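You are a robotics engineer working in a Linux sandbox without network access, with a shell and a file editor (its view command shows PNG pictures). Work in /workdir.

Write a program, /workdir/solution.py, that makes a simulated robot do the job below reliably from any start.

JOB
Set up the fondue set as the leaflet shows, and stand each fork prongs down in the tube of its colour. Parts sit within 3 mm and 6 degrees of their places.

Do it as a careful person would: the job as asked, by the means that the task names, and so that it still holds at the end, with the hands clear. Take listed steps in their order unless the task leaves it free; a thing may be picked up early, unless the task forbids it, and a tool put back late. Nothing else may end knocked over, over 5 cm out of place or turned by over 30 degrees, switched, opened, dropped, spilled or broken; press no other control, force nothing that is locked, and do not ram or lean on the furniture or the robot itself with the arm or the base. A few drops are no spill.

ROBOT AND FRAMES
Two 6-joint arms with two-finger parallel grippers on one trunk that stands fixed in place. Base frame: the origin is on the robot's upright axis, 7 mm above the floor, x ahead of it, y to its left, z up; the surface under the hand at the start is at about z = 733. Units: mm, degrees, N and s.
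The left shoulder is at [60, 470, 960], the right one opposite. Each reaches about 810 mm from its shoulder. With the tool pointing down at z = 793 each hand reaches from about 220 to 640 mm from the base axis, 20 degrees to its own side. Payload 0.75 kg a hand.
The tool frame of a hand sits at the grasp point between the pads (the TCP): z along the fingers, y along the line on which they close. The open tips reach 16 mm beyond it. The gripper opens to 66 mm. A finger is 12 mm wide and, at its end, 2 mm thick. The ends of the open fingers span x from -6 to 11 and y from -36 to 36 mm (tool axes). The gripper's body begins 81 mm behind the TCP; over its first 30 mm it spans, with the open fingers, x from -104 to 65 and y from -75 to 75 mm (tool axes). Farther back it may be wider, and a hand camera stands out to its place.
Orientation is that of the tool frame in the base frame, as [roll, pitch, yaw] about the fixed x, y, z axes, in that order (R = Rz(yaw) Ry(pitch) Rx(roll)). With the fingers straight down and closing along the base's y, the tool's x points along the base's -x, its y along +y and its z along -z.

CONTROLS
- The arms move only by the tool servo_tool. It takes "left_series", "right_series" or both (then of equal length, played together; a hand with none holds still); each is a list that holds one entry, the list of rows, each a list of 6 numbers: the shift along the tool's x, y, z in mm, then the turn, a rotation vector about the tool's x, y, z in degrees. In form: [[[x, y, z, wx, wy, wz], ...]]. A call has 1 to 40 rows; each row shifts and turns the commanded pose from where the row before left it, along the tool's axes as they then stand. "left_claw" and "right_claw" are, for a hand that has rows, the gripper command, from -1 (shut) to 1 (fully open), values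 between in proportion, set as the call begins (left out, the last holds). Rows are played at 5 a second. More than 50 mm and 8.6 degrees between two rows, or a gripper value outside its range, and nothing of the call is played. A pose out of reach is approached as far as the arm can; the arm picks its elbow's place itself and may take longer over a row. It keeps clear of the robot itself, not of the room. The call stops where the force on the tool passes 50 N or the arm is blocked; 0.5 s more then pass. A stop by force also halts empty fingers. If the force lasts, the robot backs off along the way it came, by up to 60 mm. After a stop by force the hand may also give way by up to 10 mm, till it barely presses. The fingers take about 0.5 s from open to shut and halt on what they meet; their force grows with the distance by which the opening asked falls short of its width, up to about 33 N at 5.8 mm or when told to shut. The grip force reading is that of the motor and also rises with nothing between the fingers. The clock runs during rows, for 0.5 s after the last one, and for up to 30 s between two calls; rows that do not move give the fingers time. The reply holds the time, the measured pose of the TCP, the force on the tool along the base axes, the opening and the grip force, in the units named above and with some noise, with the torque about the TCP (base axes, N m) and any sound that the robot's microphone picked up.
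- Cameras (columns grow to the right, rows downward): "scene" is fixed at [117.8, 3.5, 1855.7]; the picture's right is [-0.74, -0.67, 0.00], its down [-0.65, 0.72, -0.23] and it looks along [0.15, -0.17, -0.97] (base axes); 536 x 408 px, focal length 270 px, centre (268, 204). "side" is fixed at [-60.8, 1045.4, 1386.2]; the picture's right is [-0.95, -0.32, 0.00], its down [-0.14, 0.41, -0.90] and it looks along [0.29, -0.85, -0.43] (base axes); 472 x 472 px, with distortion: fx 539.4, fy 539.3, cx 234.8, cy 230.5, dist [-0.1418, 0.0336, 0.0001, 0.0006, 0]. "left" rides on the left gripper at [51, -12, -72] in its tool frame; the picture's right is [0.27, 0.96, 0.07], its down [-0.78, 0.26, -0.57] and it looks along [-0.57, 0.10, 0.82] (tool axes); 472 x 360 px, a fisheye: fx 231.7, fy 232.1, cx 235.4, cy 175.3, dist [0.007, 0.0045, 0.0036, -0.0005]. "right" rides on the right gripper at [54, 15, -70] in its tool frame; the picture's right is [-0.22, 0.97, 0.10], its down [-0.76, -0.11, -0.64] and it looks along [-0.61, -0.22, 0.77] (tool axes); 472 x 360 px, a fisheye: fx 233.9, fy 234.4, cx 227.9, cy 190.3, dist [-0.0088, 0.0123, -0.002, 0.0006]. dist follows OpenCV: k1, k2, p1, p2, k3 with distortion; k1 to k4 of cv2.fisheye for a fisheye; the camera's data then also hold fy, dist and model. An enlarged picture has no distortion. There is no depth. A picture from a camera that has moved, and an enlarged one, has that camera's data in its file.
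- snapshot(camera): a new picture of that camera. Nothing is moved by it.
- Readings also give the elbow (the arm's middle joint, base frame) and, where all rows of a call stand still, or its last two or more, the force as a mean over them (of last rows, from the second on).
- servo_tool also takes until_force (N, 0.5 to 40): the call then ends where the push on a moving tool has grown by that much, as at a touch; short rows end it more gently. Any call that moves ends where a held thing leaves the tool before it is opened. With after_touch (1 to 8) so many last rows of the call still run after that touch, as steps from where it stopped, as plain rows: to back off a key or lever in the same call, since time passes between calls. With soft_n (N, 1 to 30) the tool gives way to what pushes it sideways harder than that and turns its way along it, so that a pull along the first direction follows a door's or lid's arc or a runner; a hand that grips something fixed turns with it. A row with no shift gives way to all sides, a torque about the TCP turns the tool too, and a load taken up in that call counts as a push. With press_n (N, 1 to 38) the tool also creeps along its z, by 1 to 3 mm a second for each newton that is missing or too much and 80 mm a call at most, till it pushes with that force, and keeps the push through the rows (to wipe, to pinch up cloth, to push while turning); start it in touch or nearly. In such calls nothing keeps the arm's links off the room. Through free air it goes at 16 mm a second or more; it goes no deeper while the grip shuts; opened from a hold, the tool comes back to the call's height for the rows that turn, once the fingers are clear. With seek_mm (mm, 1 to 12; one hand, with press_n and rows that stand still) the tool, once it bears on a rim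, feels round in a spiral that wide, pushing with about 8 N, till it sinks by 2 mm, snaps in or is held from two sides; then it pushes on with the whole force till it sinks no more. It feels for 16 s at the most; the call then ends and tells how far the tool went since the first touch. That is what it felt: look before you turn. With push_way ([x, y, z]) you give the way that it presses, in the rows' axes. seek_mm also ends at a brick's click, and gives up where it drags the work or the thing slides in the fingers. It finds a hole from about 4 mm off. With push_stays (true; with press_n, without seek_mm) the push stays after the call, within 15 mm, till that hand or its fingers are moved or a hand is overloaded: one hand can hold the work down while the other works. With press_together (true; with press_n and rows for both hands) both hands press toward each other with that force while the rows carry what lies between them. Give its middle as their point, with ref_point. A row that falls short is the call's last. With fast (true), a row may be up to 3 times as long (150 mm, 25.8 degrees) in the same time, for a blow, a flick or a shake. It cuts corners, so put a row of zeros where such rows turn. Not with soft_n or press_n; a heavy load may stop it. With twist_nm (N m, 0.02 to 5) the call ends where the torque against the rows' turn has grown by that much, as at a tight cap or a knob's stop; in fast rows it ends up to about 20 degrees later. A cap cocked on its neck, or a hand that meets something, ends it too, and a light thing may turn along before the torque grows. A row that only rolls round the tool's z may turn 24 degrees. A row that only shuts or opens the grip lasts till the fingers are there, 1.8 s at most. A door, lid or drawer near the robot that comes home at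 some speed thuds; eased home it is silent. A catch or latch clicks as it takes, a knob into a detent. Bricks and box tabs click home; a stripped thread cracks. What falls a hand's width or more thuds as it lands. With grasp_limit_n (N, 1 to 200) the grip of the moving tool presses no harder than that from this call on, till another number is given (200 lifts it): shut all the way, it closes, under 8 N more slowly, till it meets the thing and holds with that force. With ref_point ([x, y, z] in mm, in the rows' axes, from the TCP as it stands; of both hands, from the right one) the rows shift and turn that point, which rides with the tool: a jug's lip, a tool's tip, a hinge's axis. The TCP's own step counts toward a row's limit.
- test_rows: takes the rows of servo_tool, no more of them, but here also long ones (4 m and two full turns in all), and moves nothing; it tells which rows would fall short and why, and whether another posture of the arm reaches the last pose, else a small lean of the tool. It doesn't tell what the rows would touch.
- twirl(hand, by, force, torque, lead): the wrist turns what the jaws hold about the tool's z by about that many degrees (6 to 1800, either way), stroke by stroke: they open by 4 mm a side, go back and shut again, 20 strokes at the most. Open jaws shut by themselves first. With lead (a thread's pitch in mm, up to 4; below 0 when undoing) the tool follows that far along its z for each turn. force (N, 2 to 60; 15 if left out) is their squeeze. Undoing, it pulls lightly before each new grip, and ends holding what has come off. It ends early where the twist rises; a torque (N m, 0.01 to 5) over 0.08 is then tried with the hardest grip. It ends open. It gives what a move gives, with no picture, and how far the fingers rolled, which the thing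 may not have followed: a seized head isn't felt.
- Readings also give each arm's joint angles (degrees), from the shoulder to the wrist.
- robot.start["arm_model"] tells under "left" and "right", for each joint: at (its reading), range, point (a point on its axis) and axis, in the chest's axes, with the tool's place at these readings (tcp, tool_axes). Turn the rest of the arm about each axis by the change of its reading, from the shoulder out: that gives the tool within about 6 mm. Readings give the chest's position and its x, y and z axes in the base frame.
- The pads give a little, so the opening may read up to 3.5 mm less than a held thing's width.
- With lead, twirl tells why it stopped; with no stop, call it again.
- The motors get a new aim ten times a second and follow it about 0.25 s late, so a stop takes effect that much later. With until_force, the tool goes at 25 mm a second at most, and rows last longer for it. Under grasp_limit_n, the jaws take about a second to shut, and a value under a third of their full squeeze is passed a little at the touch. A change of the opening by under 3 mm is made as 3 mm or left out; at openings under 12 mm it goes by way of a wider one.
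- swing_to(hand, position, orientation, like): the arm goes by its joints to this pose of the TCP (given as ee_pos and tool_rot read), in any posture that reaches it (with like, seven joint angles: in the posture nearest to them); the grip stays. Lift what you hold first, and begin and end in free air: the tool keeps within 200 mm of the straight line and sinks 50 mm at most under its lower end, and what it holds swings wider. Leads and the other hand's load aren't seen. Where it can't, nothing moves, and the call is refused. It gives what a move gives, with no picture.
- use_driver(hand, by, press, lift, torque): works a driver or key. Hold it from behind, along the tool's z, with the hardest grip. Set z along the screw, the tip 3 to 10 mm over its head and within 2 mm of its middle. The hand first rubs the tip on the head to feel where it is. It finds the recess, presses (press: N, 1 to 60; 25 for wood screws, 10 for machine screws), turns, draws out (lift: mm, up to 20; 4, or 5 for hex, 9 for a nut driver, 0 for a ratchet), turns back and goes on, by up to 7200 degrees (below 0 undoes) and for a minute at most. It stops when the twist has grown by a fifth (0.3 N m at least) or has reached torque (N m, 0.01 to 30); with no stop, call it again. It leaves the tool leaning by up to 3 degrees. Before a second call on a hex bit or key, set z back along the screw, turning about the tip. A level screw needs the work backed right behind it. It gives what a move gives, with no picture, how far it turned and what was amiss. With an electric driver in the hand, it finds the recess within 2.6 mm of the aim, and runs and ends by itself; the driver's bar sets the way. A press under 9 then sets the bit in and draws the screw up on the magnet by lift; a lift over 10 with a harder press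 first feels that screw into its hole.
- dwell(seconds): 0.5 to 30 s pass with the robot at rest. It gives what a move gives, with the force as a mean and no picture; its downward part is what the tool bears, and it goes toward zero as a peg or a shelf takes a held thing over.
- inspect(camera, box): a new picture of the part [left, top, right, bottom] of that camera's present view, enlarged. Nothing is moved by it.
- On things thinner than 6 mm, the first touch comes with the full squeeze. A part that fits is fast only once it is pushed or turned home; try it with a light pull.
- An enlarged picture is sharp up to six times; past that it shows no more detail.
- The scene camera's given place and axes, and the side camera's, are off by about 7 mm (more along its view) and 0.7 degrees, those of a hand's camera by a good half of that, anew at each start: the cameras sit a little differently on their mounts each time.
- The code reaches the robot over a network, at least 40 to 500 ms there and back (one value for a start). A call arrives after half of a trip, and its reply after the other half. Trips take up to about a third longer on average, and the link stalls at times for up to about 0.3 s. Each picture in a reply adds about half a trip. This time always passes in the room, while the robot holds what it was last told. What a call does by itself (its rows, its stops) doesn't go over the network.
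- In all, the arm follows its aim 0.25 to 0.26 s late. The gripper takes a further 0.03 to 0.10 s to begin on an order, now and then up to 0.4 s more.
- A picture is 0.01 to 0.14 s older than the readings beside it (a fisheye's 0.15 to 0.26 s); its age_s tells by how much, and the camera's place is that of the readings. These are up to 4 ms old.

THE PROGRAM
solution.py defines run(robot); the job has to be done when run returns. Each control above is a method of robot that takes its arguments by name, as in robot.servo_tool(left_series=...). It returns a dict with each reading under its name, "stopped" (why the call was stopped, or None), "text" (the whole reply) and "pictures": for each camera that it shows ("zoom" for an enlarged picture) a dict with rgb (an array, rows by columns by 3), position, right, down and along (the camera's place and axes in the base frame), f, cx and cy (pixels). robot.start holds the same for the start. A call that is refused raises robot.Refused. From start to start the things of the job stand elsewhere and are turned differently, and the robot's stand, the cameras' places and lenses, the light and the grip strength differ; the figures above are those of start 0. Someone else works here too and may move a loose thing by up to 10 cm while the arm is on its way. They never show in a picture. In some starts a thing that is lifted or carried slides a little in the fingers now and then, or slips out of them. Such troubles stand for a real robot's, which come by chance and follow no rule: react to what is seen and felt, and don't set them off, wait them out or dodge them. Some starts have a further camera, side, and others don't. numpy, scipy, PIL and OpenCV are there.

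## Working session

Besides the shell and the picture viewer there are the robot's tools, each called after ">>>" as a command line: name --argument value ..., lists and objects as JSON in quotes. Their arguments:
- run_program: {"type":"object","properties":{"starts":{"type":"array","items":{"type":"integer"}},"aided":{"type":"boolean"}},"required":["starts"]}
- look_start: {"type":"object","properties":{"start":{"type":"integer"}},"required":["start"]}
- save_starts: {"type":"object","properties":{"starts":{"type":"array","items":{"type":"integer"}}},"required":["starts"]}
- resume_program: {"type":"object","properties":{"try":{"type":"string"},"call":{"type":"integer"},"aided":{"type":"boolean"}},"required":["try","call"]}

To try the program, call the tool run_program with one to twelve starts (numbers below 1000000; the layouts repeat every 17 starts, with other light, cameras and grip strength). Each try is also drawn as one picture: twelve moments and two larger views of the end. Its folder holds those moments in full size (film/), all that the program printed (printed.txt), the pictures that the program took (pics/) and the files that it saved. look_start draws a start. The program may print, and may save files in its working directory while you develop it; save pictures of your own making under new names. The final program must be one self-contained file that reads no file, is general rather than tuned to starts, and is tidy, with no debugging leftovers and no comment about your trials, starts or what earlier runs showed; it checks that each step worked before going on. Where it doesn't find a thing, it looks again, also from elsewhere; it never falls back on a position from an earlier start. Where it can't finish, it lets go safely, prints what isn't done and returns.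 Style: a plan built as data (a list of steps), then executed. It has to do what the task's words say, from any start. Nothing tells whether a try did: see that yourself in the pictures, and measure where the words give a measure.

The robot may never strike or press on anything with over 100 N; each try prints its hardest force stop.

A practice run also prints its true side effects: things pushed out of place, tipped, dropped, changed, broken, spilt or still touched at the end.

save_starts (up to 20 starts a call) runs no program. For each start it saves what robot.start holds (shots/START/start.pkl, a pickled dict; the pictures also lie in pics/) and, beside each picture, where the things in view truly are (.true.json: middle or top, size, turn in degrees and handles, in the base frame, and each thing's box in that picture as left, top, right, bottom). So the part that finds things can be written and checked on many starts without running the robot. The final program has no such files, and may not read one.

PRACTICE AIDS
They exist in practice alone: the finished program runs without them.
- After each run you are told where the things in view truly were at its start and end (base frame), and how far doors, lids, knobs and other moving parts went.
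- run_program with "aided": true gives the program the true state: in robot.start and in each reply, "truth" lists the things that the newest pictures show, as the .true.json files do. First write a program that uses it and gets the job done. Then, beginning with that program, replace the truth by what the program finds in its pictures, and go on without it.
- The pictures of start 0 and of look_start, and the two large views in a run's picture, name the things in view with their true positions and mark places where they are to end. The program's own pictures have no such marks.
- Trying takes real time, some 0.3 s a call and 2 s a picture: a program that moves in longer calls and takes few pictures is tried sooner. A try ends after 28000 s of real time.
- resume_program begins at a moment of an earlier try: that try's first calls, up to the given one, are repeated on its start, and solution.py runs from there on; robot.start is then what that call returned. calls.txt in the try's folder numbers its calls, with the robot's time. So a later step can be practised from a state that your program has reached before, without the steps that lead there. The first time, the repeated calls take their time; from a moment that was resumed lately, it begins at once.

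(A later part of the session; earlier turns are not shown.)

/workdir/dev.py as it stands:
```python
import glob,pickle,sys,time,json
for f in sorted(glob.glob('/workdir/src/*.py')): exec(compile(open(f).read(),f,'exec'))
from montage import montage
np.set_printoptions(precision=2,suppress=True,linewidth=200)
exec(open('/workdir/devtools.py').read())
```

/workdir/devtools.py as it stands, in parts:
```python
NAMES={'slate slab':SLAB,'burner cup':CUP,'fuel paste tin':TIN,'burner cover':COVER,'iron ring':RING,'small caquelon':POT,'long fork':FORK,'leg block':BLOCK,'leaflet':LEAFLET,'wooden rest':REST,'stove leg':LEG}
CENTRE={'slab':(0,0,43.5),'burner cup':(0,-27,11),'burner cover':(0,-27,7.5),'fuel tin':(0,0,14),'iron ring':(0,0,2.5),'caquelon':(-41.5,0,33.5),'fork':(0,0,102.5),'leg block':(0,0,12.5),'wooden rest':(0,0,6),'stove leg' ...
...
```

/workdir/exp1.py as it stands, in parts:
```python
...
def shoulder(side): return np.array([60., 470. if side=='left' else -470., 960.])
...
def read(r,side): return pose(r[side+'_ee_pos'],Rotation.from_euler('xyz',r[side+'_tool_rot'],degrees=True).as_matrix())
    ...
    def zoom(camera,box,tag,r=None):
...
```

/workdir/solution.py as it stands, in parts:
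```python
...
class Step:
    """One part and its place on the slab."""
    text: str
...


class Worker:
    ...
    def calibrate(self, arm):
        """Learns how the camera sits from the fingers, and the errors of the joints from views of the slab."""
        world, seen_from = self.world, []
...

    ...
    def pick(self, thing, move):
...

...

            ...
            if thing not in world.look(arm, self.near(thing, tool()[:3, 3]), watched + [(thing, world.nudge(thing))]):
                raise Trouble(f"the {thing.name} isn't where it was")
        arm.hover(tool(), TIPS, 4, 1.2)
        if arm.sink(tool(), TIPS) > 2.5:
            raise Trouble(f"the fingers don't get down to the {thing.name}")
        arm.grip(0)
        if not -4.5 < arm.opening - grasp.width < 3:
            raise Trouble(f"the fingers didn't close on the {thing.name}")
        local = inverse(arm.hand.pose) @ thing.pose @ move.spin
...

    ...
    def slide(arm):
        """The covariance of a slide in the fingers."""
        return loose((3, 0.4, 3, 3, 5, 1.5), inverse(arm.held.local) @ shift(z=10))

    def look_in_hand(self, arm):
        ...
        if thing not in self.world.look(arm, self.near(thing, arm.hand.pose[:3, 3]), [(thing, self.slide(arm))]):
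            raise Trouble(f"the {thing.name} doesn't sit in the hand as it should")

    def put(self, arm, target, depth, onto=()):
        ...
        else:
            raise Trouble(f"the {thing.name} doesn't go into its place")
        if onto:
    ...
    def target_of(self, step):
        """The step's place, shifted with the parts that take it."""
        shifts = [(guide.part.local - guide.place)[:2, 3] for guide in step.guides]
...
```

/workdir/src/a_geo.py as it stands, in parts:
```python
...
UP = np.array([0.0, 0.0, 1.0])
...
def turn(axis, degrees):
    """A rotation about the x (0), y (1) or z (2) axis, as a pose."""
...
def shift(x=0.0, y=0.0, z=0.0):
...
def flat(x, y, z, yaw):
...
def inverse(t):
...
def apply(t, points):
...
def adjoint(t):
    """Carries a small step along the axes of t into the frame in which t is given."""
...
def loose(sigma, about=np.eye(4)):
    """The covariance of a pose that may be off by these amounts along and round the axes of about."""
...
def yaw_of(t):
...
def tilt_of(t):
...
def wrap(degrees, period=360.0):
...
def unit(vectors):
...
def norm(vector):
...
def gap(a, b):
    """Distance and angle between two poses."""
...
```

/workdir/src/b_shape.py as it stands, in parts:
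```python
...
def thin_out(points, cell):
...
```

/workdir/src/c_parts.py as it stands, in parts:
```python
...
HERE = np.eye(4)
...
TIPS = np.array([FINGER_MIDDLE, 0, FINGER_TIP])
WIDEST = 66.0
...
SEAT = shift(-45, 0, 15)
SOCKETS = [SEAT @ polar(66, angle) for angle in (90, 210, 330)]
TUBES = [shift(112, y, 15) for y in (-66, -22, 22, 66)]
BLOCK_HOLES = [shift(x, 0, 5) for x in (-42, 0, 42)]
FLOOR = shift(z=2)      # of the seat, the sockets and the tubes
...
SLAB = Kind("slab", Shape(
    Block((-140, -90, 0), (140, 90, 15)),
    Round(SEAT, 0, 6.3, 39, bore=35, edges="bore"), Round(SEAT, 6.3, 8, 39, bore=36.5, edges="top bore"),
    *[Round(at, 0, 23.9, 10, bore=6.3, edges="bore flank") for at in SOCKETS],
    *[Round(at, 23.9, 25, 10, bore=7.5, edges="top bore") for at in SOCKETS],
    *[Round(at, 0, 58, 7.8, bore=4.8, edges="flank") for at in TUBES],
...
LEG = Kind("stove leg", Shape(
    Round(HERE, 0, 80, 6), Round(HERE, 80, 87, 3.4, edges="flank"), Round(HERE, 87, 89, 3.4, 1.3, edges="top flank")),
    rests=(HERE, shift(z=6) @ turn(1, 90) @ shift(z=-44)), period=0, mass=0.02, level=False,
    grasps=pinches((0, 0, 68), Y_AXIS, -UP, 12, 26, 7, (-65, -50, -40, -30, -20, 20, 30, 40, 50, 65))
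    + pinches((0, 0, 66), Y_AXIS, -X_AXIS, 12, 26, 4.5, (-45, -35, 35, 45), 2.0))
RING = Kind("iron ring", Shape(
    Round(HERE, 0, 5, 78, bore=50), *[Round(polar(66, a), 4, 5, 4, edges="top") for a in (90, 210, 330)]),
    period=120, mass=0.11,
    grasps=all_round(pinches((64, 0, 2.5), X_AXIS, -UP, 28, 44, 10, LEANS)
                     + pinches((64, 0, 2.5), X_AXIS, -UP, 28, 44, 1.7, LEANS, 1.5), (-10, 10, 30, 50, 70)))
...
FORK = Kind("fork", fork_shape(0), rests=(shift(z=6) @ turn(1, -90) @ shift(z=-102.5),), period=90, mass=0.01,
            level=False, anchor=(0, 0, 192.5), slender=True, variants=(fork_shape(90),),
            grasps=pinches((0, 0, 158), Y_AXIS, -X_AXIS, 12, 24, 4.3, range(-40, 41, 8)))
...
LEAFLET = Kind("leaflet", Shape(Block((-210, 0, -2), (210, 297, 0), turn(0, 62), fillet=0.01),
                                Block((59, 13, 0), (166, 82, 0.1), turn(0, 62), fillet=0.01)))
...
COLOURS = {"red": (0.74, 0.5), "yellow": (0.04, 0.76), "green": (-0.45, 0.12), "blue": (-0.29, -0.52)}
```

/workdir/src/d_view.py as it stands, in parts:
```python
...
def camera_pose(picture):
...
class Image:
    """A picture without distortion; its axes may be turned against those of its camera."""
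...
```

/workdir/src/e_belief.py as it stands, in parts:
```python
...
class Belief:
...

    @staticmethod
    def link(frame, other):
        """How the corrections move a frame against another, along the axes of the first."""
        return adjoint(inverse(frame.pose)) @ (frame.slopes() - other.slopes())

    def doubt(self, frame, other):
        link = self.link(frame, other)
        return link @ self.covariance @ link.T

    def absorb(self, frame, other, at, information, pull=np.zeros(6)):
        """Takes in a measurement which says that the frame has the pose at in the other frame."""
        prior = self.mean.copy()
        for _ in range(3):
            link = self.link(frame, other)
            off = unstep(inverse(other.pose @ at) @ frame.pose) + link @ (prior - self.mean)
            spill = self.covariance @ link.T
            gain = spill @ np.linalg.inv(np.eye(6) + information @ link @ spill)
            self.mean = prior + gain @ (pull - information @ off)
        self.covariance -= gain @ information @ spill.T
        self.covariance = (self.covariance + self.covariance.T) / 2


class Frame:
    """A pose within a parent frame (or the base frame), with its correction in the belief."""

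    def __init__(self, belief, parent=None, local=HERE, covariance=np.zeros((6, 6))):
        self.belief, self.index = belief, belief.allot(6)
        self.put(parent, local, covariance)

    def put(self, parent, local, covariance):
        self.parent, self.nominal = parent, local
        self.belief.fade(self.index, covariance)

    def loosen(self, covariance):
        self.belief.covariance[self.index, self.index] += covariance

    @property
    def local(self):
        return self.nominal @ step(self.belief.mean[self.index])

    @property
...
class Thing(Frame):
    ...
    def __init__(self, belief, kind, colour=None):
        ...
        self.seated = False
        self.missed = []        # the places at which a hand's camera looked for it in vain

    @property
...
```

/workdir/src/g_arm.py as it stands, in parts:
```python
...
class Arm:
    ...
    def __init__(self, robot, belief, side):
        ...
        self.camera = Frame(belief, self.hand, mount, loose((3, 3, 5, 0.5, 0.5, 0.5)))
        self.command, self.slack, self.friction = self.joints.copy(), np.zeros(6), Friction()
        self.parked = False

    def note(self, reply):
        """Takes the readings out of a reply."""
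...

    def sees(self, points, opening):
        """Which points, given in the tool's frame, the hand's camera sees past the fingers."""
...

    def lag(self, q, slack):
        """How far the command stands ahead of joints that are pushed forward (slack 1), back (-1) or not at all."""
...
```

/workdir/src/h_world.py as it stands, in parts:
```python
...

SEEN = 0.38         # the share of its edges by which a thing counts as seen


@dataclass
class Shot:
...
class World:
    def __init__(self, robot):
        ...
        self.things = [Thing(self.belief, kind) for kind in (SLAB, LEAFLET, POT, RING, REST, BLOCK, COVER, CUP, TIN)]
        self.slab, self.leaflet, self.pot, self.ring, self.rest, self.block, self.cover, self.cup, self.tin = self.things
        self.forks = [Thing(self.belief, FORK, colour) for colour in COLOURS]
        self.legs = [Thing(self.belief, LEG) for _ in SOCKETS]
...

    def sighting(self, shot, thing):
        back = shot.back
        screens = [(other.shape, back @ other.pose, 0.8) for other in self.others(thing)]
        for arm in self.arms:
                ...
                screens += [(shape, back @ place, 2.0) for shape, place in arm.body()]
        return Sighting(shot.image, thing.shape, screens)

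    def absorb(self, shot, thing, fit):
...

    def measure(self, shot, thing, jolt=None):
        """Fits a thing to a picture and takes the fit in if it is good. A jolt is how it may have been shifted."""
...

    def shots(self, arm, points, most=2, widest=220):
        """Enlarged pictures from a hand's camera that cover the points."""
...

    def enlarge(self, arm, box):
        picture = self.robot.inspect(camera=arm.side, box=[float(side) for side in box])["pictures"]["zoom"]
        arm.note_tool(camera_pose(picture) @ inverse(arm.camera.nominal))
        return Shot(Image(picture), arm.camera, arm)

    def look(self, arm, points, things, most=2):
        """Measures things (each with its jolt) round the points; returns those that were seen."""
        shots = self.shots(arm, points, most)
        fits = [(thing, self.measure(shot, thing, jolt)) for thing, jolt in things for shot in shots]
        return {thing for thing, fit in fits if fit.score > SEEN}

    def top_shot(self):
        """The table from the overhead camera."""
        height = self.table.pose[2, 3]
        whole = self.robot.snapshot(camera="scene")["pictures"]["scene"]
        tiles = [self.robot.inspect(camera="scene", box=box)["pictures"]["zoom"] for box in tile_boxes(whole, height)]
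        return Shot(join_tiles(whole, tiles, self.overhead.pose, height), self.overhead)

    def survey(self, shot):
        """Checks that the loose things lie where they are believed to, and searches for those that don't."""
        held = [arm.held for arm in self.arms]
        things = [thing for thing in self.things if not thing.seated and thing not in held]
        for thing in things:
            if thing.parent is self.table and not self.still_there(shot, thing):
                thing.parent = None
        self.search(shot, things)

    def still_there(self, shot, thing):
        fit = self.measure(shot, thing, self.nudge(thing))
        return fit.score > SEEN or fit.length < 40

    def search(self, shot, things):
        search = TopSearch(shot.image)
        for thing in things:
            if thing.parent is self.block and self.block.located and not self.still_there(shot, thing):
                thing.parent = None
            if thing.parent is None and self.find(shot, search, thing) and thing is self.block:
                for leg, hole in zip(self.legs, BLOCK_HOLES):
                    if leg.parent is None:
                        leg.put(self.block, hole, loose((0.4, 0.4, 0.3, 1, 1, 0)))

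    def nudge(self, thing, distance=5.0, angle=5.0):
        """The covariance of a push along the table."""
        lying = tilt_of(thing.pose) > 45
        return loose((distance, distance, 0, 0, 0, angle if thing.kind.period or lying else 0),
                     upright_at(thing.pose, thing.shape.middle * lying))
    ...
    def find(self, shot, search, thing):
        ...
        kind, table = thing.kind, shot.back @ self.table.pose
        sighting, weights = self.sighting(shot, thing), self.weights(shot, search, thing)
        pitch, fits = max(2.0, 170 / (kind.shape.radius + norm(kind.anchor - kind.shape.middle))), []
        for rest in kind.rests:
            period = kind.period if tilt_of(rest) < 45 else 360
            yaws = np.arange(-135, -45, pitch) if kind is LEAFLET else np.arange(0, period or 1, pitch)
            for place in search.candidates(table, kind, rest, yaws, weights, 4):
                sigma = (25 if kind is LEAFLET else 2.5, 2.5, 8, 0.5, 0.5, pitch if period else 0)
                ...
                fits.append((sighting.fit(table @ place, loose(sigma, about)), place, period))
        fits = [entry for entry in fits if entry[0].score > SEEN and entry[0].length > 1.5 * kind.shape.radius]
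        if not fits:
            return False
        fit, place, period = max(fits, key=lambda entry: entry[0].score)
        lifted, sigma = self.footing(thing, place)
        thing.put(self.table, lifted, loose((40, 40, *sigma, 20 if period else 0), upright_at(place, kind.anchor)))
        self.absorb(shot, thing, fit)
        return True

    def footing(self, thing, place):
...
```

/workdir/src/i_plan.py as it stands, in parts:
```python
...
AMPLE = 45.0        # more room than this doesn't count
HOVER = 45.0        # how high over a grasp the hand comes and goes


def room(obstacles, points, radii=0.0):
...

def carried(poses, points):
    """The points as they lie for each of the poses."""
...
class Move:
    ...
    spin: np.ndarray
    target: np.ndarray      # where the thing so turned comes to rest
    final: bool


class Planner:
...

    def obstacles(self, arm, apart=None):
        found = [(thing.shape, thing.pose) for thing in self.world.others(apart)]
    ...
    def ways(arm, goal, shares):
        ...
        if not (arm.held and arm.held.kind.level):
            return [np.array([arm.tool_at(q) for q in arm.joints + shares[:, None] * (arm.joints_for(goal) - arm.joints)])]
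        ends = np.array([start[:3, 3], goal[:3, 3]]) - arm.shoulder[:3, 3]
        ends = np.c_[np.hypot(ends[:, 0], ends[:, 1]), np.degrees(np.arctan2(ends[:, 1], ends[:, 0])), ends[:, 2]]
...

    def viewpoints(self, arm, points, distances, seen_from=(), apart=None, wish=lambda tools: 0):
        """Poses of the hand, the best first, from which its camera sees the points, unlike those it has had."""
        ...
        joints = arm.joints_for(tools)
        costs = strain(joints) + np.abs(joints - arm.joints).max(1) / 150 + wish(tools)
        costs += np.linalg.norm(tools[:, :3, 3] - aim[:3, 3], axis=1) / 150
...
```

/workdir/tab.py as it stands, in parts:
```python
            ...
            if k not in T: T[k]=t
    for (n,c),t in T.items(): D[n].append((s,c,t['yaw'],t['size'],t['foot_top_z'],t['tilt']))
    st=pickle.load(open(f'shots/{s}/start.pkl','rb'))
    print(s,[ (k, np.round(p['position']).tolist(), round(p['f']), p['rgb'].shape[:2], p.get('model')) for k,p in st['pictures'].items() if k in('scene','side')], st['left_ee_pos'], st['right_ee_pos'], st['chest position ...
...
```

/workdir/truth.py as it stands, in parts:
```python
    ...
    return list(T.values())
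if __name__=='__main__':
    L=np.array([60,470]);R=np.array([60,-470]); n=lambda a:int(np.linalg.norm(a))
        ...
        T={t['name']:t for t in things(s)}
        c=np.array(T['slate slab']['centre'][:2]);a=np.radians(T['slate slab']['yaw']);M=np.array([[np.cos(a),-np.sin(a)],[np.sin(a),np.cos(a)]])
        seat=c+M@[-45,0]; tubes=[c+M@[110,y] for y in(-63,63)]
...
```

```bash
cd /workdir && cat > sub.py <<'EOF'
def sub(path, *pairs):
    s=open(path).read()
    for a,b in pairs:
        assert s.count(a)==1,(path,a,s.count(a))
        s=s.replace(a,b)
    open(path,'w').write(s)
def between(path,a,b,new):
    s=open(path).read(); i=s.index(a); j=s.index(b,i+1) if b else len(s)
    open(path,'w').write(s[:i]+new+s[j:])
EOF
python3 - <<'EOF'
from sub import *
between('src/g_arm.py','    def sees(','    def lag(self, q, slack):','''    def faces(self, points):
        """Which points, given in the tool's frame, lie in the field of the hand's camera."""
        pixels, size = self.fisheye(apply(self.hand.pose, points)), self.lens["rgb"].shape[1::-1]
        return ((pixels > 50) & (pixels < np.subtract(size, 50))).all(1)

''')
sub('src/g_arm.py',('''Friction()
        self.parked = False
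''','''Friction()
        self.parked = False
        self.ceiling = -np.inf      # the height from which the hand came straight down to where it is
'''))

sub('src/h_world.py',
('''SEEN = 0.38         # the share of its edges by which a thing counts as seen


''',''),
('''    def sighting(self, shot, thing):
        back = shot.back
''','''    def screens(self, shot, thing):
        """All that may hide a thing in a picture."""
        back = shot.back
'''),
('''        return Sighting(shot.image, thing.shape, screens)
''','''        return screens
'''),
('''        self.slab, self.leaflet, self.pot, self.ring, self.rest, self.block, self.cover, self.cup, self.tin = self.things
''','''        (self.slab, self.leaflet, self.pot, self.ring, self.rest, self.block,
         self.cover, self.cup, self.tin) = self.things
'''))
between('src/h_world.py','    def measure(','    def shots(','''    def measure(self, shot, thing, jolt=None, news=True):
        """Fits a thing to a picture; a jolt is how it may have been shifted. A good fit is taken in
        if it shows such a shift, or if the view is a new one."""
        screens, expected = self.screens(shot, thing), shot.back @ thing.pose
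        covariance = self.belief.doubt(thing, shot.camera)

        def best_fit(doubt):
            return max((Sighting(shot.image, shape, screens).fit(expected, doubt)
                        for shape in (thing.shape, *thing.kind.variants)), key=lambda fit: fit.score)

        fit = best_fit(covariance)
        if jolt is not None:
            shifted = best_fit(covariance + jolt)
            if shifted.good and shifted.score > fit.score + 0.04 and shifted.length > max(0.6 * fit.length, 25):
                thing.loosen(jolt)
                fit, news = shifted, True
        if fit.good and news:
            self.absorb(shot, thing, fit)
        return fit

''')
between('src/h_world.py','    def look(','    def nudge(','''    def look(self, arm, points, things, most=2):
        """Measures things (each with its jolt) round the points; returns the most telling fit of each."""
        shots = self.shots(arm, points, most)
        return {thing: max([self.measure(shot, thing, jolt) for shot in shots] or [Fit(HERE)],
                           key=lambda fit: (fit.good, fit.length)) for thing, jolt in things}

    def top_shot(self):
        """The table from the overhead camera."""
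        height = self.table.pose[2, 3]
        whole = self.robot.snapshot(camera="scene")["pictures"]["scene"]
        tiles = [self.robot.inspect(camera="scene", box=box)["pictures"]["zoom"] for box in tile_boxes(whole, height)]
        return Shot(join_tiles(whole, tiles, self.overhead.pose, height), self.overhead)

    def top_shot_by(self, arm):
        """The table as far as a hand's camera sees it."""
        size = np.array(arm.lens["rgb"].shape[1::-1])
        corners = [size * (x, y) for x in (0.08, 0.44) for y in (0.03, 0.49)]
        tiles = [self.zoom(arm, [*corner, *(corner + 0.48 * size)]) for corner in corners]
        return Shot(join_tiles(tiles[0], tiles[1:], arm.camera.pose, self.table.pose[2, 3]), arm.camera, arm)

    def survey(self):
        """Checks from above that the things are where they are believed to be, and searches for the others."""
        shot = self.top_shot()
        for thing in self.others():
            fit = self.measure(shot, thing, self.nudge(thing), news=False)
            gone = thing.parent is self.table and not (fit.good or fit.hidden)
            if gone or thing.misses_at(thing.pose) > 1:
                thing.parent = None
        self.search(shot, self.things)
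        return shot

    def search(self, shot, things):
        lost = [thing for thing in things if thing.parent is None]
        search = TopSearch(shot.image) if lost else None
        for thing in lost:
            if thing.kind is LEG and self.block.located and not thing.missed:
                thing.put(self.block, BLOCK_HOLES[self.legs.index(thing)], loose((0.4, 0.4, 0.3, 1, 1, 0)))
            else:
                self.find(shot, search, thing)

''')
sub('src/h_world.py',
('''    def enlarge(self, arm, box):
        picture = self.robot.inspect(camera=arm.side, box=[float(side) for side in box])["pictures"]["zoom"]
        arm.note_tool(camera_pose(picture) @ inverse(arm.camera.nominal))
        return Shot(Image(picture), arm.camera, arm)
''','''    def zoom(self, arm, box):
        picture = self.robot.inspect(camera=arm.side, box=[float(side) for side in box])["pictures"]["zoom"]
        arm.note_tool(camera_pose(picture) @ inverse(arm.camera.nominal))
        return picture

    def enlarge(self, arm, box):
        return Shot(Image(self.zoom(arm, box)), arm.camera, arm)
'''),
('''        sighting, weights = self.sighting(shot, thing), self.weights(shot, search, thing)
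''','''        sighting = Sighting(shot.image, thing.shape, self.screens(shot, thing))
        weights = self.weights(shot, search, thing)
'''),
('''        fits = [entry for entry in fits if entry[0].score > SEEN and entry[0].length > 1.5 * kind.shape.radius]
        if not fits:
            return False
        fit, place, period = max(fits, key=lambda entry: entry[0].score)
        lifted, sigma = self.footing(thing, place)
        thing.put(self.table, lifted, loose((40, 40, *sigma, 20 if period else 0), upright_at(place, kind.anchor)))
        self.absorb(shot, thing, fit)
        return True
''','''        for fit, place, _ in fits:
            fit.score *= 0.8 ** thing.misses_at(self.table.pose @ place) * (fit.length > 1.5 * kind.shape.radius)
        fit, place, period = max(fits, key=lambda entry: entry[0].score, default=(Fit(HERE), HERE, 0))
        if fit.good:
            lifted, sigma = self.footing(thing, place)
            thing.put(self.table, lifted, loose((40, 40, *sigma, 20 if period else 0), upright_at(place, kind.anchor)))
            self.absorb(shot, thing, fit)
'''),
('''            yaws = np.arange(-135, -45, pitch) if kind is LEAFLET else np.arange(0, period or 1, pitch)
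''','''            yaws = yaw_of(thing.local) + np.arange(-period / 2, period / 2 or 1, pitch)
            if kind is LEAFLET:
                yaws = np.arange(-135, -45, pitch)
'''))

sub('src/e_belief.py',
('''        self.missed = []        # the places at which a hand's camera looked for it in vain
''','''        self.missed = []        # the places at which it was sought in vain

    def misses_at(self, place):
        return sum(norm(apply(place, self.shape.middle) - spot) < 12 for spot in self.missed)

    def lose(self):
        self.missed, self.parent, self.seated = [self.middle], None, False
'''))

between('src/i_plan.py','    @staticmethod\n    def reach(','    @staticmethod\n    def ways(','''    @staticmethod
    def effort(arm, tools, rise, slack=0.0):
        """The strain at poses of the tool and at a height over them."""
        return np.maximum(strain(arm.joints_for(tools), slack),
                          strain(arm.joints_for(shift(z=rise) @ tools), slack + 2))

    def grasp_costs(self, arm, thing, place, costs, rise=HOVER, turns=None):
        """Adds to the cost of each grasp its least cost at a place; also gives the spins with that cost."""
        kind = thing.kind
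        turns = kind.turns if turns is None else turns
        tools = place @ turns[:, None] @ kind.grips
        costs = costs + self.effort(arm, tools, rise)
        costs[costs > np.sort(costs, 0)[min(11, len(costs) - 1)]] = np.inf
        openings = np.array([grasp.opening for grasp in kind.grasps])
        for opening in np.unique(openings):
            chosen = np.isfinite(costs) & (openings == opening)
            if chosen.any():
                around, over = self.clearance(arm, tools[chosen], opening, thing)
                around = np.minimum(around, self.clearance(arm, shift(z=rise) @ tools[chosen], opening, thing)[0] - 5)
                points, radii = hand_points(round(opening))
                own = room([(kind.shape, place)], carried(tools[chosen], points), radii)
                costs[chosen] += np.where((around > 0.2) & (over > -1) & (own > 1), crowding(around), np.inf)
        return costs.min(0), turns[costs.argmin(0)]

    def move_for(self, thing, target, rise, shunned=()):
        """The best way to bring a thing to its target, or else to a place from which that can be done."""
        kind, picks, puts, moves = thing.kind, {}, {}, []
        own = np.array([grasp.cost + 1.5 * sum(grasp is other for other in shunned) for grasp in kind.grasps])
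        feet = np.array([inverse(grasp.at)[:3, 3] for grasp in kind.grasps])
        for arm in self.world.arms:
            blind = 25.0 * kind.slender * ~arm.faces(feet)
            picks[arm] = self.grasp_costs(arm, thing, thing.pose, own)
            puts[arm] = self.grasp_costs(arm, thing, target, blind, rise, kind.seatings)[0]
            moves.append(self.cheapest(arm, kind, picks[arm][0] + puts[arm], picks[arm][1]))
        if min(move.cost for move in moves) > 6:
            starts, ends = {arm: picks[arm][0] for arm in picks}, {arm: puts[arm] + own for arm in puts}
            for spot in self.spots(thing, starts, ends):
                onward = 4 + min(self.grasp_costs(arm, thing, spot, ends[arm])[0].min() for arm in ends)
                moves += [self.cheapest(arm, kind, self.grasp_costs(arm, thing, spot, costs + onward)[0], spins, spot)
                          for arm, (costs, spins) in picks.items()]
        best = min(moves, key=lambda move: move.cost)
        if np.isinf(best.cost):
            raise Trouble(f"there is no way to grip the {thing.name} and to put it in its place")
        return best

    @staticmethod
    def cheapest(arm, kind, costs, spins, spot=None):
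        k = np.argmin(costs)
        return Move(costs[k], arm, kind.grasps[k], spins[k], spot)

    def free_places(self, thing):
        """Poses in which a thing can be set down on the table, and a cost for how tight each one is."""
        kind, rest = thing.kind, thing.kind.rests[0]
        period, middle = kind.period if tilt_of(rest) < 45 else 360, apply(rest, kind.shape.middle)
        corners, inset = self.ground[:, 0], 0.6 * np.ptp(apply(rest, kind.points)[:, :2], axis=0).min() / 2 + 8
        places = np.array([self.world.table.pose @ flat(x, y, 0, yaw) @ shift(*-middle[:2]) @ rest
                           for x, y in itertools.product(*map(np.arange, corners.min(0), corners.max(0), (25, 25)))
                           if cv2.pointPolygonTest(self.ground, (float(x), float(y)), True) > inset
                           for yaw in np.arange(0, period or 1, 20)])
        outline = carried(places, thin_out(kind.points, 15))
        space = room([(other.shape, other.pose) for other in self.world.others(thing)], outline)
        inward = unit(np.diff(corners, axis=0, append=corners[:1])[:, ::-1] * [-1, 1])
        inside = (outline[..., :2] @ inward.T - (corners * inward).sum(1)).min((1, 2))
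        keep = (space > 14) & (inside > -0.5 * inset)
        return places[keep], 2 * (1 - space[keep] / AMPLE) ** 2

    def spots(self, thing, *moves, count=8):
        """Free places that promise easy moves, each move given as the costs of the grasps for each arm."""
        kind, (places, bounds) = thing.kind, self.free_places(thing)
        grips = kind.turns[:, None] @ kind.grips
        lying = kind.rests[0] @ grips
        spins, grasps = np.nonzero((lying[..., 2, 2] < -0.3) & (np.abs(lying[..., 2, 1]) < 0.1))
        for move in moves:
            least = np.full(len(places), np.inf)
            for arm, costs in move.items():
                usable = np.isin(grasps, np.argsort(costs)[:min(16, np.isfinite(costs).sum())])
                for spin, grasp in zip(spins[usable], grasps[usable]):
                    least = np.minimum(least, costs[grasp] + self.effort(arm, places @ grips[spin, grasp], HOVER))
            bounds += least
        chosen = []
        for k in np.argsort(bounds)[:np.isfinite(bounds).sum()]:
            if len(chosen) < count and all(sum(gap(places[k], other)) > 45 for other in chosen):
                chosen.append(places[k])
        return chosen

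    def place_for(self, arm, places, rise, costs=0.0):
        """The number of the place, among these, to which the hand best brings what it holds."""
        tools = places @ inverse(arm.held.local)
        costs = costs + self.effort(arm, tools, rise, 4)
        best = np.argsort(costs)[:min(80, np.isfinite(costs).sum())]
        if len(best):
            around, over = self.clearance(arm, tools[best], min(arm.opening + RELEASE, WIDEST), arm.held)
            costs = np.where((around > -3) & (over > -6), costs[best] + crowding(around), np.inf)
            if np.isfinite(costs.min()):
                return best[costs.argmin()]
        raise Trouble(f"the {arm.held.name} can't be put down the way it is held")

''')
sub('src/i_plan.py',
('''    target: np.ndarray      # where the thing so turned comes to rest
    final: bool
''','''    spot: np.ndarray        # where it is set down for another grasp, if it can't go to its place at once
'''),
('''comes and goes
''','''comes and goes
RELEASE = 12.0      # how far the fingers open to let go
'''),
('''def carried(''','''def crowding(spare):
    return 2.5 * (1 - np.minimum(spare / 14, 1)) ** 2


def carried('''),
('''            return [np.array([arm.tool_at(q) for q in arm.joints + shares[:, None] * (arm.joints_for(goal) - arm.joints)])]
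''','''            path = arm.joints + shares[:, None] * (arm.joints_for(goal) - arm.joints)
            return [np.array([arm.tool_at(q) for q in path])]
'''),
("apart=None, wish=lambda tools: 0):","apart=None):"),(" / 150 + wish(tools)"," / 150"))
EOF
cat > src/j_work.py <<'EOF'


# ---------------------------------------------------------------------------
# Skills: calibrating, finding, picking, placing and recovering
# ---------------------------------------------------------------------------

# Where a part is offered in turn until it goes in: along and across the hand, in units of the step's play.
OFFERS = ((0, 0), (0, 0), (1, 0), (-1, 0), (0, 1), (0, -1), (2, 0), (-2, 0))
# The parts of the table at which a hand's camera looks for a thing that doesn't show from above.
LOOKOUTS = ((420, -200), (420, 150), (400, -480), (400, 400), (620, -300), (620, 100))


@dataclass
class Step:
    """One part and its place on the slab."""
    text: str
    parts: list             # any loose one of these serves
    place: np.ndarray
    depth: float            # how far the part sinks into, or over, what takes it
    guides: tuple = ()      # the steps whose parts take this one
    after: tuple = ()       # other steps that have to be done first
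    play: float = 1.0       # by how many millimetres an offer is moved after one that failed
    allowed: tuple = (3.0, 6.0)     # how far the part may end from its place, and how far turned
    part: Thing = None      # the part that is in the place
    tries: int = 0

    def error(self):
        """How far the part is from its place, as a share of what is allowed."""
        off, kind = inverse(self.place) @ self.part.local, self.part.kind
        yaw = wrap(yaw_of(off), kind.period) if kind.period and not kind.slender else 0.0
        return max(norm(off[:3, 3]) / self.allowed[0], math.hypot(tilt_of(off), yaw) / self.allowed[1])


class Worker:
    def __init__(self, robot):
        self.robot, self.world = robot, World(robot)
        self.planner = Planner(self.world)
        self.shunned = []       # the grasps that were tried since a step last went well

    # Getting about

    @staticmethod
    def parking(arm):
        return flat(230, 680 * arm.sign, 1080, 50 * arm.sign) @ turn(1, 180)

    def travel(self, arm, tool):
        """Takes a hand to a pose while the other one is out of the way."""
        for other in self.world.arms:
            if other is not arm:
                self.park(other)
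        path, arm.ceiling = self.planner.route(arm, tool), -np.inf
        arm.follow(path)
        arm.ceiling = tool[2, 3]

    def park(self, arm):
        if not arm.parked:
            arm.ceiling = -np.inf
            arm.follow(self.planner.route(arm, self.parking(arm)))
            arm.parked = True

    def reset(self, arm):
        """Parks a hand that is high above the table in a way that makes its command known again."""
        arm.swing(self.parking(arm))
        arm.parked = True

    def go_to_see(self, arm, points, distances, seen_from=(), apart=None):
        views = self.planner.viewpoints(arm, points, distances, seen_from, apart)
        if len(views):
            self.travel(arm, views[0])
        return len(views) > 0

    # Finding things

    def prepare(self):
        """Finds the things and calibrates the arms; returns the tube of each colour."""
        world = self.world
        for arm in world.arms:
            self.reset(arm)
        shot = world.survey()
        self.locate([world.slab])
        for arm in world.arms:
            self.calibrate(arm)
        self.planner.mark_ground()
        return world.tube_colours(shot)

    def calibrate(self, arm):
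        """Learns how the camera sits from the fingers, and the errors of the joints from views of the slab."""
        world, seen_from = self.world, []
        for _ in range(3):
            points = apply(world.slab.pose, SLAB.points)
            if not self.go_to_see(arm, points[::20], (170, 230, 300), seen_from, world.slab):
                break
            if not seen_from:
                self.find_mount(arm)
            seen_from.append(arm.joints)
            if not world.look(arm, points, [(world.slab, None)], 1)[world.slab].good:
                raise Trouble("the slab isn't where it was")

    def find_mount(self, arm):
        shot = self.world.enlarge(arm, np.add([-110, -110, 110, 110], [arm.lens["cx"], arm.lens["cy"]] * 2))
        sighting = Sighting(shot.image, seen_fingers(arm.opening))
        fit = sighting.fit(shot.back @ arm.hand.pose, self.world.belief.doubt(arm.hand, arm.camera))
        if fit.good:
            self.world.absorb(shot, arm.hand, fit)

    def locate(self, parts):
        """One of these that is loose and whose place is known; if there is none, the hands' cameras search."""
        world, parts = self.world, [part for part in parts if not part.seated]
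        for x, y in LOOKOUTS:
            if any(part.located for part in parts):
                break
            arm = next(arm for arm in world.arms if arm.sign * y > 0)
            area = apply(world.table.pose, [(x + dx, y + dy, 0) for dx in (-60, 60) for dy in (-60, 60)])
            if self.go_to_see(arm, area, (260, 330)):
                world.search(world.top_shot_by(arm), parts)
        found = [part for part in parts if part.located]
        if not found:
            raise Trouble(f"the {parts[0].name} is nowhere to be seen")
        return min(found, key=lambda part: part.parent is not world.slab)

    @staticmethod
    def near(thing, point, reach=110):
        points = apply(thing.pose, thing.kind.points)
        return points[np.linalg.norm(points - point, axis=1) < reach]

    # Picking

    def pick(self, thing, move):
        world, arm, grasp = self.world, move.arm, move.grasp

        def tool():
            return thing.pose @ move.spin @ grasp.at

        arm.claw = grasp.opening
        self.travel(arm, shift(z=HOVER) @ tool())
        for height in (HOVER, 13):
            if height < HOVER:
                arm.hover(tool(), TIPS, height, 1.5)
            watched = [world.block, thing] if thing.parent is world.block else [thing]
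            fits = world.look(arm, self.near(thing, tool()[:3, 3]), [(each, world.nudge(each)) for each in watched])
            if not fits[thing].good:
                thing.missed.append(thing.middle)
                raise Trouble(f"the {thing.name} isn't where it was")
        arm.hover(tool(), TIPS, 4, 1.2)
        if arm.sink(tool(), TIPS) > 2.5:
            raise Trouble(f"the fingers don't get down to the {thing.name}")
        arm.grip(0)
        if arm.empty or not -4.5 < arm.opening - grasp.width < 3:
            arm.grip(grasp.opening)
            thing.missed.append(thing.middle)
            raise Trouble(f"the fingers didn't close on the {thing.name}")
        self.take(arm, thing, move)
        arm.straight(shift(z=HOVER) @ arm.hand.pose, 8)
        self.look_in_hand(arm)

    def take(self, arm, thing, move):
        """From now on the thing rides in the hand. The pads have centred it, and may have turned a thin wall."""
        local, spin = inverse(arm.hand.pose) @ thing.pose @ move.spin, adjoint(inverse(move.spin))
        doubt = spin @ self.world.belief.doubt(thing, arm.hand) @ spin.T
        doubt += loose((0.4, 0.6, 0.4, 1, 0.5, 1 if move.grasp.width > 6 else 3.5), move.grasp.at @ shift(z=10))
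        local[1, 3] -= (local @ move.grasp.at)[1, 3]
        arm.held, arm.source = thing, thing.middle
        thing.put(arm.hand, local, doubt)
        thing.seated, thing.missed = False, []
        arm.load(thing.kind.mass)

    @staticmethod
    def slide(arm):
        """The covariance of a slide in the fingers."""
        return loose((3, 0.4, 3, 3, 5, 1.5), inverse(arm.held.local) @ shift(z=10))

    def look_in_hand(self, arm):
        thing = arm.held
        for size in (1, 2.5):
            points = self.near(thing, arm.hand.pose[:3, 3], 80 + 30 * size)
            if self.world.look(arm, points, [(thing, size ** 2 * self.slide(arm))])[thing].good:
                return
        raise Trouble(f"the {thing.name} doesn't sit in the hand as it should")

    # Placing

    def set_down(self, arm, place):
        """Sets the held thing down on the table."""
        thing = arm.held
        self.travel(arm, shift(z=25) @ place @ inverse(thing.local))
        self.world.look(arm, self.near(thing, arm.hand.pose[:3, 3], 190), [(thing, self.slide(arm))])
        tool = place @ inverse(thing.local)
        arm.hover(tool, TIPS, 4, 3)
        if arm.sink(tool, TIPS, 1) > 10:
            raise Trouble(f"the {thing.name} doesn't get down to the table")
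        self.let_go(arm, place, self.world.table, TIPS)
        self.world.look(arm, self.near(thing, arm.hand.pose[:3, 3], 190), [(thing, self.world.nudge(thing))])

    def target_of(self, step):
        """The step's place, shifted with the parts that take it."""
        shifts = [(guide.part.local - guide.place)[:2, 3] for guide in step.guides]
        return self.world.slab.pose @ shift(*np.mean(shifts or [(0, 0)], 0)) @ step.place

    def look_at_place(self, arm, step, height):
        """Measures the held part against what takes it."""
        world, thing = self.world, arm.held
        takers = [world.slab] + [guide.part for guide in step.guides]
        things = [(taker, world.nudge(taker, 2, 1)) for taker in takers] + [(thing, self.slide(arm))]
        below = max(height - step.depth + 10, 0) * UP
        points = self.near(thing, arm.hand.pose[:3, 3], 190)
        fits = world.look(arm, np.vstack([points, points - below]), things)
        if not any(fits[taker].good for taker in takers) and not fits[world.slab].hidden:
            raise Trouble("the slab isn't where it was")
        if not fits[thing].good:
            self.look_in_hand(arm)
        if thing.kind.slender:
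            points = self.near(thing, thing.pose[:3, 3], 50)
            world.look(arm, np.vstack([points, points - below]), [(world.slab, None), (thing, None)], 1)

    def insert(self, arm, step):
        """Brings the held part down into its place and lets go."""
        thing, rise = arm.held, step.depth + 25
        seatings = thing.kind.seatings
        spin = seatings[self.planner.place_for(arm, self.target_of(step) @ seatings, rise)]

        def aim(along=0, across=0):
            tool = self.target_of(step) @ spin @ inverse(thing.local)
            aside = step.play * (across * tool[:3, 1] + along * np.cross(tool[:3, 1], UP))
            return shift(*aside[:2]) @ tool, thing.local[:3, 3]

        self.travel(arm, shift(z=rise) @ aim()[0])
        self.look_at_place(arm, step, rise)
        for offer in OFFERS:
            self.planner.place_for(arm, (self.target_of(step) @ spin)[None], rise)
            arm.hover(*aim(), step.depth + 7, 1.5)
            self.look_at_place(arm, step, step.depth + 7)
            arm.hover(*aim(*offer), step.depth + 2.5, 0.7)
            if arm.sink(*aim(*offer), 2) < 4:
                break
        else:
            raise Trouble(f"the {thing.name} doesn't go into its place")
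        arm.hover(*aim(*offer), 2, 0.8, 3, free=False)
        self.let_go(arm, self.target_of(step) @ spin, self.world.slab, thing.local[:3, 3])

    def let_go(self, arm, target, onto, point):
        """Lets the held thing bear, opens the fingers and lifts the hand clear."""
        thing = arm.held
        arm.load(0.0)
        arm.creep(shift(z=-1.5 - min(arm.offset(target @ inverse(thing.local), point)[2], 4)) @ arm.hand.pose,
                  point, free=False)
        turned = turn(2, yaw_of(thing.pose @ inverse(target))) @ target
        place = pose([*thing.pose[:2, 3], target[2, 3]], turned[:3, :3])
        arm.held = None
        thing.put(onto, inverse(onto.pose) @ place, loose((0, 0, 0.3, 0.3, 0.3, 0), upright_at(place, (0, 0, 0))))
        thing.loosen(self.world.nudge(thing, 1, 1.5))
        arm.grip(min(arm.opening + RELEASE, WIDEST))
        top = apply(place, thing.kind.points)[:, 2].max()
        arm.straight(shift(z=max(HOVER, top + 20 - apply(arm.hand.pose, TIPS)[2])) @ arm.hand.pose, 10)

    def look_at_seated(self, arm, thing):
        """Measures a part that was put in its place, from other sides if it doesn't show."""
        world, seen_from = self.world, []
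        if thing.kind.slender:
            thing.loosen(loose((1, 1, 0.5, 3, 3, 10), shift(z=25)))
        settling = loose((3, 3, 3, 3, 3, 3 if thing.kind.period else 0))
        while True:
            points = self.near(thing, thing.middle)
            if world.look(arm, points, [(world.slab, None), (thing, settling)])[thing].good:
                return
            seen_from.append(arm.joints)
            if len(seen_from) > 2 or not self.go_to_see(arm, points[::5], (110, 160), seen_from, thing):
                thing.lose()
                raise Trouble(f"the {thing.name} didn't stay in its place")

    def install(self, step):
        """Carries out one step, by way of the table if no single grasp serves."""
        self.locate([self.world.slab])
        thing = self.locate(step.parts)
        for _ in range(3):
            move = self.planner.move_for(thing, self.target_of(step), step.depth + 25, self.shunned)
            self.shunned.append(move.grasp)
            self.pick(thing, move)
            if move.spot is None:
                self.insert(move.arm, step)
                self.look_at_seated(move.arm, thing)
                thing.seated, step.part = True, thing
                return
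            self.set_down(move.arm, move.spot)
            self.shunned.pop()
            self.park(move.arm)
        raise Trouble(f"the {thing.name} doesn't come within reach of its place")

    # Recovering

    def free_hand(self, arm):
        """Brings a hand out of where it is, and sets down what it still holds."""
        if arm.held and arm.empty:
            arm.load(0.0)
            arm.held.lose()
            arm.held = None
        rise, arm.ceiling = arm.ceiling - arm.hand.pose[2, 3], -np.inf
        if rise > 5:
            arm.straight(shift(z=rise) @ arm.hand.pose, 10)
        if arm.held:
            places, costs = self.planner.free_places(arm.held)
            costs += np.linalg.norm(carried(places, arm.held.shape.middle[None])[:, 0] - arm.source, axis=1) / 150
            self.set_down(arm, places[self.planner.place_for(arm, places, 25, costs)])

    def recover(self):
        """After a trouble: both hands empty and parked."""
        for arm in self.world.arms:
            if not arm.parked:
                self.free_hand(arm)
                self.park(arm)
                self.reset(arm)

    def give_up(self):
        """The last resort: a hand lowers what it holds until it bears on something, and lets go."""
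        for arm in self.world.arms:
            if arm.held:
                lowest = apply(arm.held.pose, arm.held.kind.points)[:, 2].min()
                start = arm.hand.pose
                arm.sink(shift(z=self.world.table.pose[2, 3] - lowest) @ start, TIPS)
                arm.held = None
                arm.grip(WIDEST)
                arm.straight(shift(z=HOVER) @ start)
EOF
cat > src/k_main.py <<'EOF'


# ---------------------------------------------------------------------------
# The plan, and carrying it out
# ---------------------------------------------------------------------------

TRIES = 6


def make_plan(world, tubes):
    """The steps of the leaflet. Sockets and tubes are filled from the far side to the near one."""
    def farness(place):
        return -norm((world.slab.pose @ place)[:2, 3] - world.arms[0].shoulder[:2, 3])

    seat = SEAT @ FLOOR
    cup = Step("set the burner cup in its seat", [world.cup], seat @ turn(2, -15), 6)
    tin = Step("put the fuel tin in the cup", [world.tin], seat @ shift(z=4), 18, (cup,))
    cover = Step("put the cover on the burner", [world.cover], seat @ flat(0, 0, 22, 15), 10, (cup, tin))
    legs = [Step("stand a leg in its socket", world.legs, socket @ FLOOR, 23, after=(cover,))
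            for socket in sorted(SOCKETS, key=farness)]
    ring = Step("set the iron ring on the legs", [world.ring], seat @ shift(z=80), 9, tuple(legs), (cover,))
    pot = Step("set the caquelon on the ring", [world.pot], seat @ shift(z=85), 4, (ring,))
    forks = [Step(f"stand the {fork.name} in its tube", [fork], tubes[fork.colour] @ FLOOR, 70,
                  play=3.0, allowed=(10.0, 14.0))
             for fork in sorted(world.forks, key=lambda fork: farness(tubes[fork.colour]))]
    return [cup, tin, cover, *legs, ring, pot, *forks]


def attempt(worker, action, *arguments):
    """The result of an action, or None after a trouble, from which the worker then recovers."""
    troubles = (Trouble, worker.robot.Refused, np.linalg.LinAlgError)
    try:
        return action(*arguments)
    except troubles as trouble:
        print(f"Trouble: {trouble}.")
    for remedy in (worker.recover, worker.recover, worker.recover, worker.give_up):
        try:
            remedy()
            break
        except troubles as trouble:
            print(f"Trouble while recovering: {trouble}.")
    return None


def review(worker, plan):
    """Looks at the work with the hands clear. A step whose part is out of place counts as not done;
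    one that is only just within its limits is done anew while tries are left and nothing rests on it."""
    for arm in worker.world.arms:
        worker.park(arm)
    worker.world.survey()
    for step in plan:
        covered = any(later.part and any(step is other for other in later.guides + later.after) for later in plan)
        if step.part and not covered and step.error() > min(0.6 + 0.1 * step.tries, 1.0):
            print(f"The {step.part.name} isn't well in its place.")
            step.part.seated, step.part = False, None


def next_step(plan):
    return next((step for step in plan if not step.part and step.tries < TRIES
                 and all(other.part for other in step.guides + step.after)), None)


def run(robot):
    worker = Worker(robot)
    tubes = next(filter(None, (attempt(worker, worker.prepare) for _ in range(TRIES))), None)
    if not tubes:
        print("Not done: everything, since the slab wasn't found.")
        return
    plan = make_plan(worker.world, tubes)
    while step := next_step(plan):
        step.tries += 1
        attempt(worker, worker.install, step)
        attempt(worker, review, worker, plan)
    undone = [step.text for step in plan if not step.part or step.error() > 1]
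    print("Not done: " + "; ".join(undone) + "." if undone else "The fondue set is set up.")
EOF
cat > t_plan.py <<'EOF'
exec(open('dev.py').read())
import truth
def world_of(s):
    st=pickle.load(open(f'shots/{s}/start.pkl','rb'))
    class R: start=st
    w=World(R); T=truth.things(s); z=[t for t in T if t['name']=='slate slab'][0]['foot_top_z'][0]; w.table.nominal=shift(z=z); w.belief.covariance*=1e-3
    free={k.name:[t for t in w.things if t.kind is k] for k in NAMES.values()}
    for t in T:
        k=NAMES.get(t['name'])
        if not k or not free[k.name]: continue
        if k is FORK: P=flat(*t['centre'],t['yaw'])@turn(1,-90)
        else: P=flat(*t['centre'],t['yaw'])
        P=P@shift(*-np.array(CENTRE[k.name])); P[2,3]=z+(6 if k is FORK else 12 if k is RING else 5 if k is LEG else 0)
        free[k.name].pop().put(w.table,inverse(w.table.pose)@P,np.zeros((6,6)))
    for a in w.arms: a.joints=solve(inverse(a.shoulder)@flat(230,a.sign*680,1080,a.sign*50)@turn(1,180)); a.parked=True
    return w
if __name__=='__main__':
  for s in map(int,sys.argv[1:]):
    w=world_of(s); P=Planner(w); P.mark_ground(); S=w.slab.pose; t0=time.time(); line=''
    for st in make_plan(w,dict(zip(COLOURS,TUBES))):
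        out=[]; th=next(p for p in st.parts if not p.seated); th.seated=True; rise=st.depth+25
        if not th.located: line+=' ?'; continue
        for _ in range(3):
            try: m=P.move_for(th,S@st.place,rise)
            except Trouble as e: out.append('NONE'); break
            a=m.arm; q0=a.joints; t1=th.pose@m.spin@m.grasp.at; k=[g is m.grasp for g in th.kind.grasps].index(True); rows=''; target=S@st.place
            try:
                a.opening=a.claw=m.grasp.opening; r=P.route(a,shift(z=HOVER)@t1); a.joints=a.joints_for(shift(z=HOVER)@t1); a.held=th; a.opening=m.grasp.width; a.claw=0; th.put(a.hand,inverse(m.grasp.at),np.zeros((6,6)))
                target=m.spot if m.spot is not None else target@th.kind.seatings[P.place_for(a,target@th.kind.seatings,rise)]
                r2=P.route(a,shift(z=rise if m.spot is None else 25)@target@m.grasp.at)
            except Trouble as e: rows='NOROUTE'
            t=inverse(m.grasp.at)[:3,3]
            out.append('%s%.0f%s'%(a.side[0],m.cost,rows)+('(lean %.0f q%s)'%(np.degrees(np.arctan2(t[2]-12,3-t[0])),np.round(a.joints_for(target@m.grasp.at)).astype(int).tolist()) if th.kind is FORK and m.spot is None else ''))
            a.held=None; a.joints=q0; th.put(w.table,inverse(w.table.pose)@target,np.zeros((6,6)))
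            if m.spot is None: break
        line+=' '+'>'.join(out)
    print(s,S[:2,3].round(),round(yaw_of(S)),line.replace(', ',','),'t%.0f'%(time.time()-t0),flush=True)
EOF
(python3 t_plan.py 0 1 2 3 4 5 6 7 8 > v/p1.txt 2>&1 & python3 t_plan.py 9 10 11 12 13 14 15 16 > v/p2.txt 2>&1; wait); cat v/p1.txt v/p2.txt
```

```text
0 [ 468. -141.] 60  r2 r2 r1 r1 r1 r0 l7>r2 r0 l3(lean 25 q[-52,56,50,66,22,106]) l1(lean 25 q[-38,50,62,-79,34,-86]) NONE l2(lean -0 q[-68,55,72,104,72,51]) t31
1 [549. -80.] -78  r2 r2 r1 r3 r1 r0 l4 r0 r2(lean 41 q[36,38,74,-52,38,-107]) l4>r0(lean 8 q[8,52,70,89,76,59]) l4>r0(lean 16 q[8,51,66,74,86,63]) l4>r0(lean 8 q[7,46,81,81,89,52]) t8
2 [560. -86.] -77  r1 r2 r0 r3 r1 r0 l4 r0 r5(lean 41 q[17,41,69,51,40,107]) r0(lean 16 q[8,53,63,79,74,67]) l4>r0(lean 8 q[7,48,80,89,78,53]) l4>r0(lean 8 q[6,50,76,80,91,54]) t5
3 [547. -91.] 177  r6 r3 NONE r3 r1 r0 l8>r2 r0 l1(lean 16 q[-34,50,69,-83,69,-65]) l1(lean 16 q[-72,54,61,83,65,70]) l2(lean 8 q[-71,55,65,102,54,59]) NONE t11
4 [ 515. -206.] -113  r1 r2 r0 r0 r0 r0 l7>r2 r0 l5>r0(lean 8 q[-9,41,95,83,85,44]) l4>r0(lean 25 q[45,32,98,-67,80,-51]) l4>r0(lean 8 q[53,32,115,-85,84,-34]) l4>r0(lean 8 q[60,31,117,-79,87,-32]) t18
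5 [ 527. -100.] -85  r1 r2 l4>r0 r1 r1 r0 l2 r0 l4>r0(lean 16 q[7,46,76,85,67,61]) l4>r0(lean 8 q[6,51,73,84,85,56]) l4>r0(lean 8 q[6,44,88,84,84,49]) l5>r0(lean 25 q[55,35,92,-67,80,-54]) t10
6 [547. -30.] -83  r5 r4 r0 r5 r1 r0 l1 r5>l1 l4>r0(lean 16 q[14,54,59,83,64,72]) l5>r0(lean 16 q[15,45,76,88,63,62]) l4>r0(lean 8 q[13,50,74,87,81,57]) l2(lean 25 q[-61,56,49,64,23,108]) t9
7 [ 634. -161.] -107  r9 r4 r5>r1 r5 r2 r0 l9NOROUTE>r2 r3 l5>r1(lean 33 q[3,40,76,69,48,83]) l5>r0(lean 25 q[38,50,62,-69,77,-72]) l5>r1(lean -0 q[0,53,75,91,89,52]) l5>r0(lean 16 q[48,44,79,-74,85,-57]) t9
8 [553. -72.] -84  r4 r3 r1 r4 r1 r0 l1 r2 l4>r0(lean 16 q[10,53,63,83,67,69]) l4>r0(lean 16 q[10,44,79,86,66,60]) l4>r0(lean 8 q[8,49,76,85,83,55]) l4>r0(lean 8 q[9,42,90,86,83,48]) t8
9 [ 534. -162.] -38  r2 r2 r0 r1 r0 r0 l8NOROUTE>r2 r0 l5>r0(lean 25 q[12,49,66,78,50,78]) l5>r1(lean 8 q[5,57,61,89,75,63]) l4>r0(lean 16 q[2,48,73,81,73,62]) l5>r0(lean 8 q[-2,47,82,87,81,52]) t27
10 [ 589. -117.] -91  r4 r2 r0 r4 r1 r0 l8>r2 r6>r1 l5>r0(lean 16 q[5,51,66,84,65,67]) l4>r0(lean 16 q[4,53,62,77,79,67]) l4>r0(lean 8 q[4,48,79,86,82,54]) l4>r0(lean 8 q[4,41,93,88,81,47]) t14
11 [603. -80.] -89  r8 r5 r2 r9 r3 r1 l8>r3 r5>r1 l4>r0(lean 25 q[38,47,68,-79,47,-78]) l5>r0(lean 16 q[9,48,72,86,63,65]) l4>r0(lean 8 q[7,53,69,86,81,60]) l4>r0(lean 8 q[8,45,84,88,80,51]) t14
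12 [ 593. -117.] -89  r4 r3 r0 r5 r1 r0 l8>r2 r1 l4>r0(lean 16 q[4,54,59,82,67,71]) l4>r0(lean 16 q[5,45,77,86,66,61]) l4>r0(lean 8 q[3,50,74,85,84,57]) l4>r0(lean 8 q[4,43,88,86,83,49]) t11
13 [ 582. -120.] -106  r3 r3 r0 r3 r2 r0 l9NOROUTE>r2 r5>r1 l4>r0(lean 16 q[2,54,60,76,81,67]) l4>r0(lean 25 q[45,47,68,-68,81,-67]) l4>r0(lean 16 q[50,38,92,-83,73,-52]) l4>r0(lean 16 q[55,44,81,-71,90,-54]) t11
14 [538. -55.] -168  r4 r3 l6>l2 r6 r1 r1 l5 r1 NONE l0(lean 8 q[-73,54,66,93,69,61]) l3(lean 25 q[-49,41,78,-95,27,-72]) l4>r0(lean 8 q[16,47,81,77,94,52]) t9
15 [555. -44.] -91  l2 r4 l5>r1 r6 r2 r0 l1 r1 l4>r0(lean 16 q[13,47,75,91,57,62]) l4>r0(lean 16 q[12,48,72,82,71,63]) l6>r0(lean 16 q[13,41,86,85,69,55]) l4(lean 16 q[-64,61,47,88,32,82]) t7
16 [ 549. -128.] -108  r3 r2 l4>r0 r1 r1 r0 l8>r2 r0 r3(lean 33 q[4,40,76,63,72,71]) l4>r0(lean 25 q[47,42,77,-66,83,-61]) l4>r0(lean 8 q[54,39,98,-86,82,-44]) l4>r0(lean 8 q[60,37,101,-83,86,-42]) t14
```

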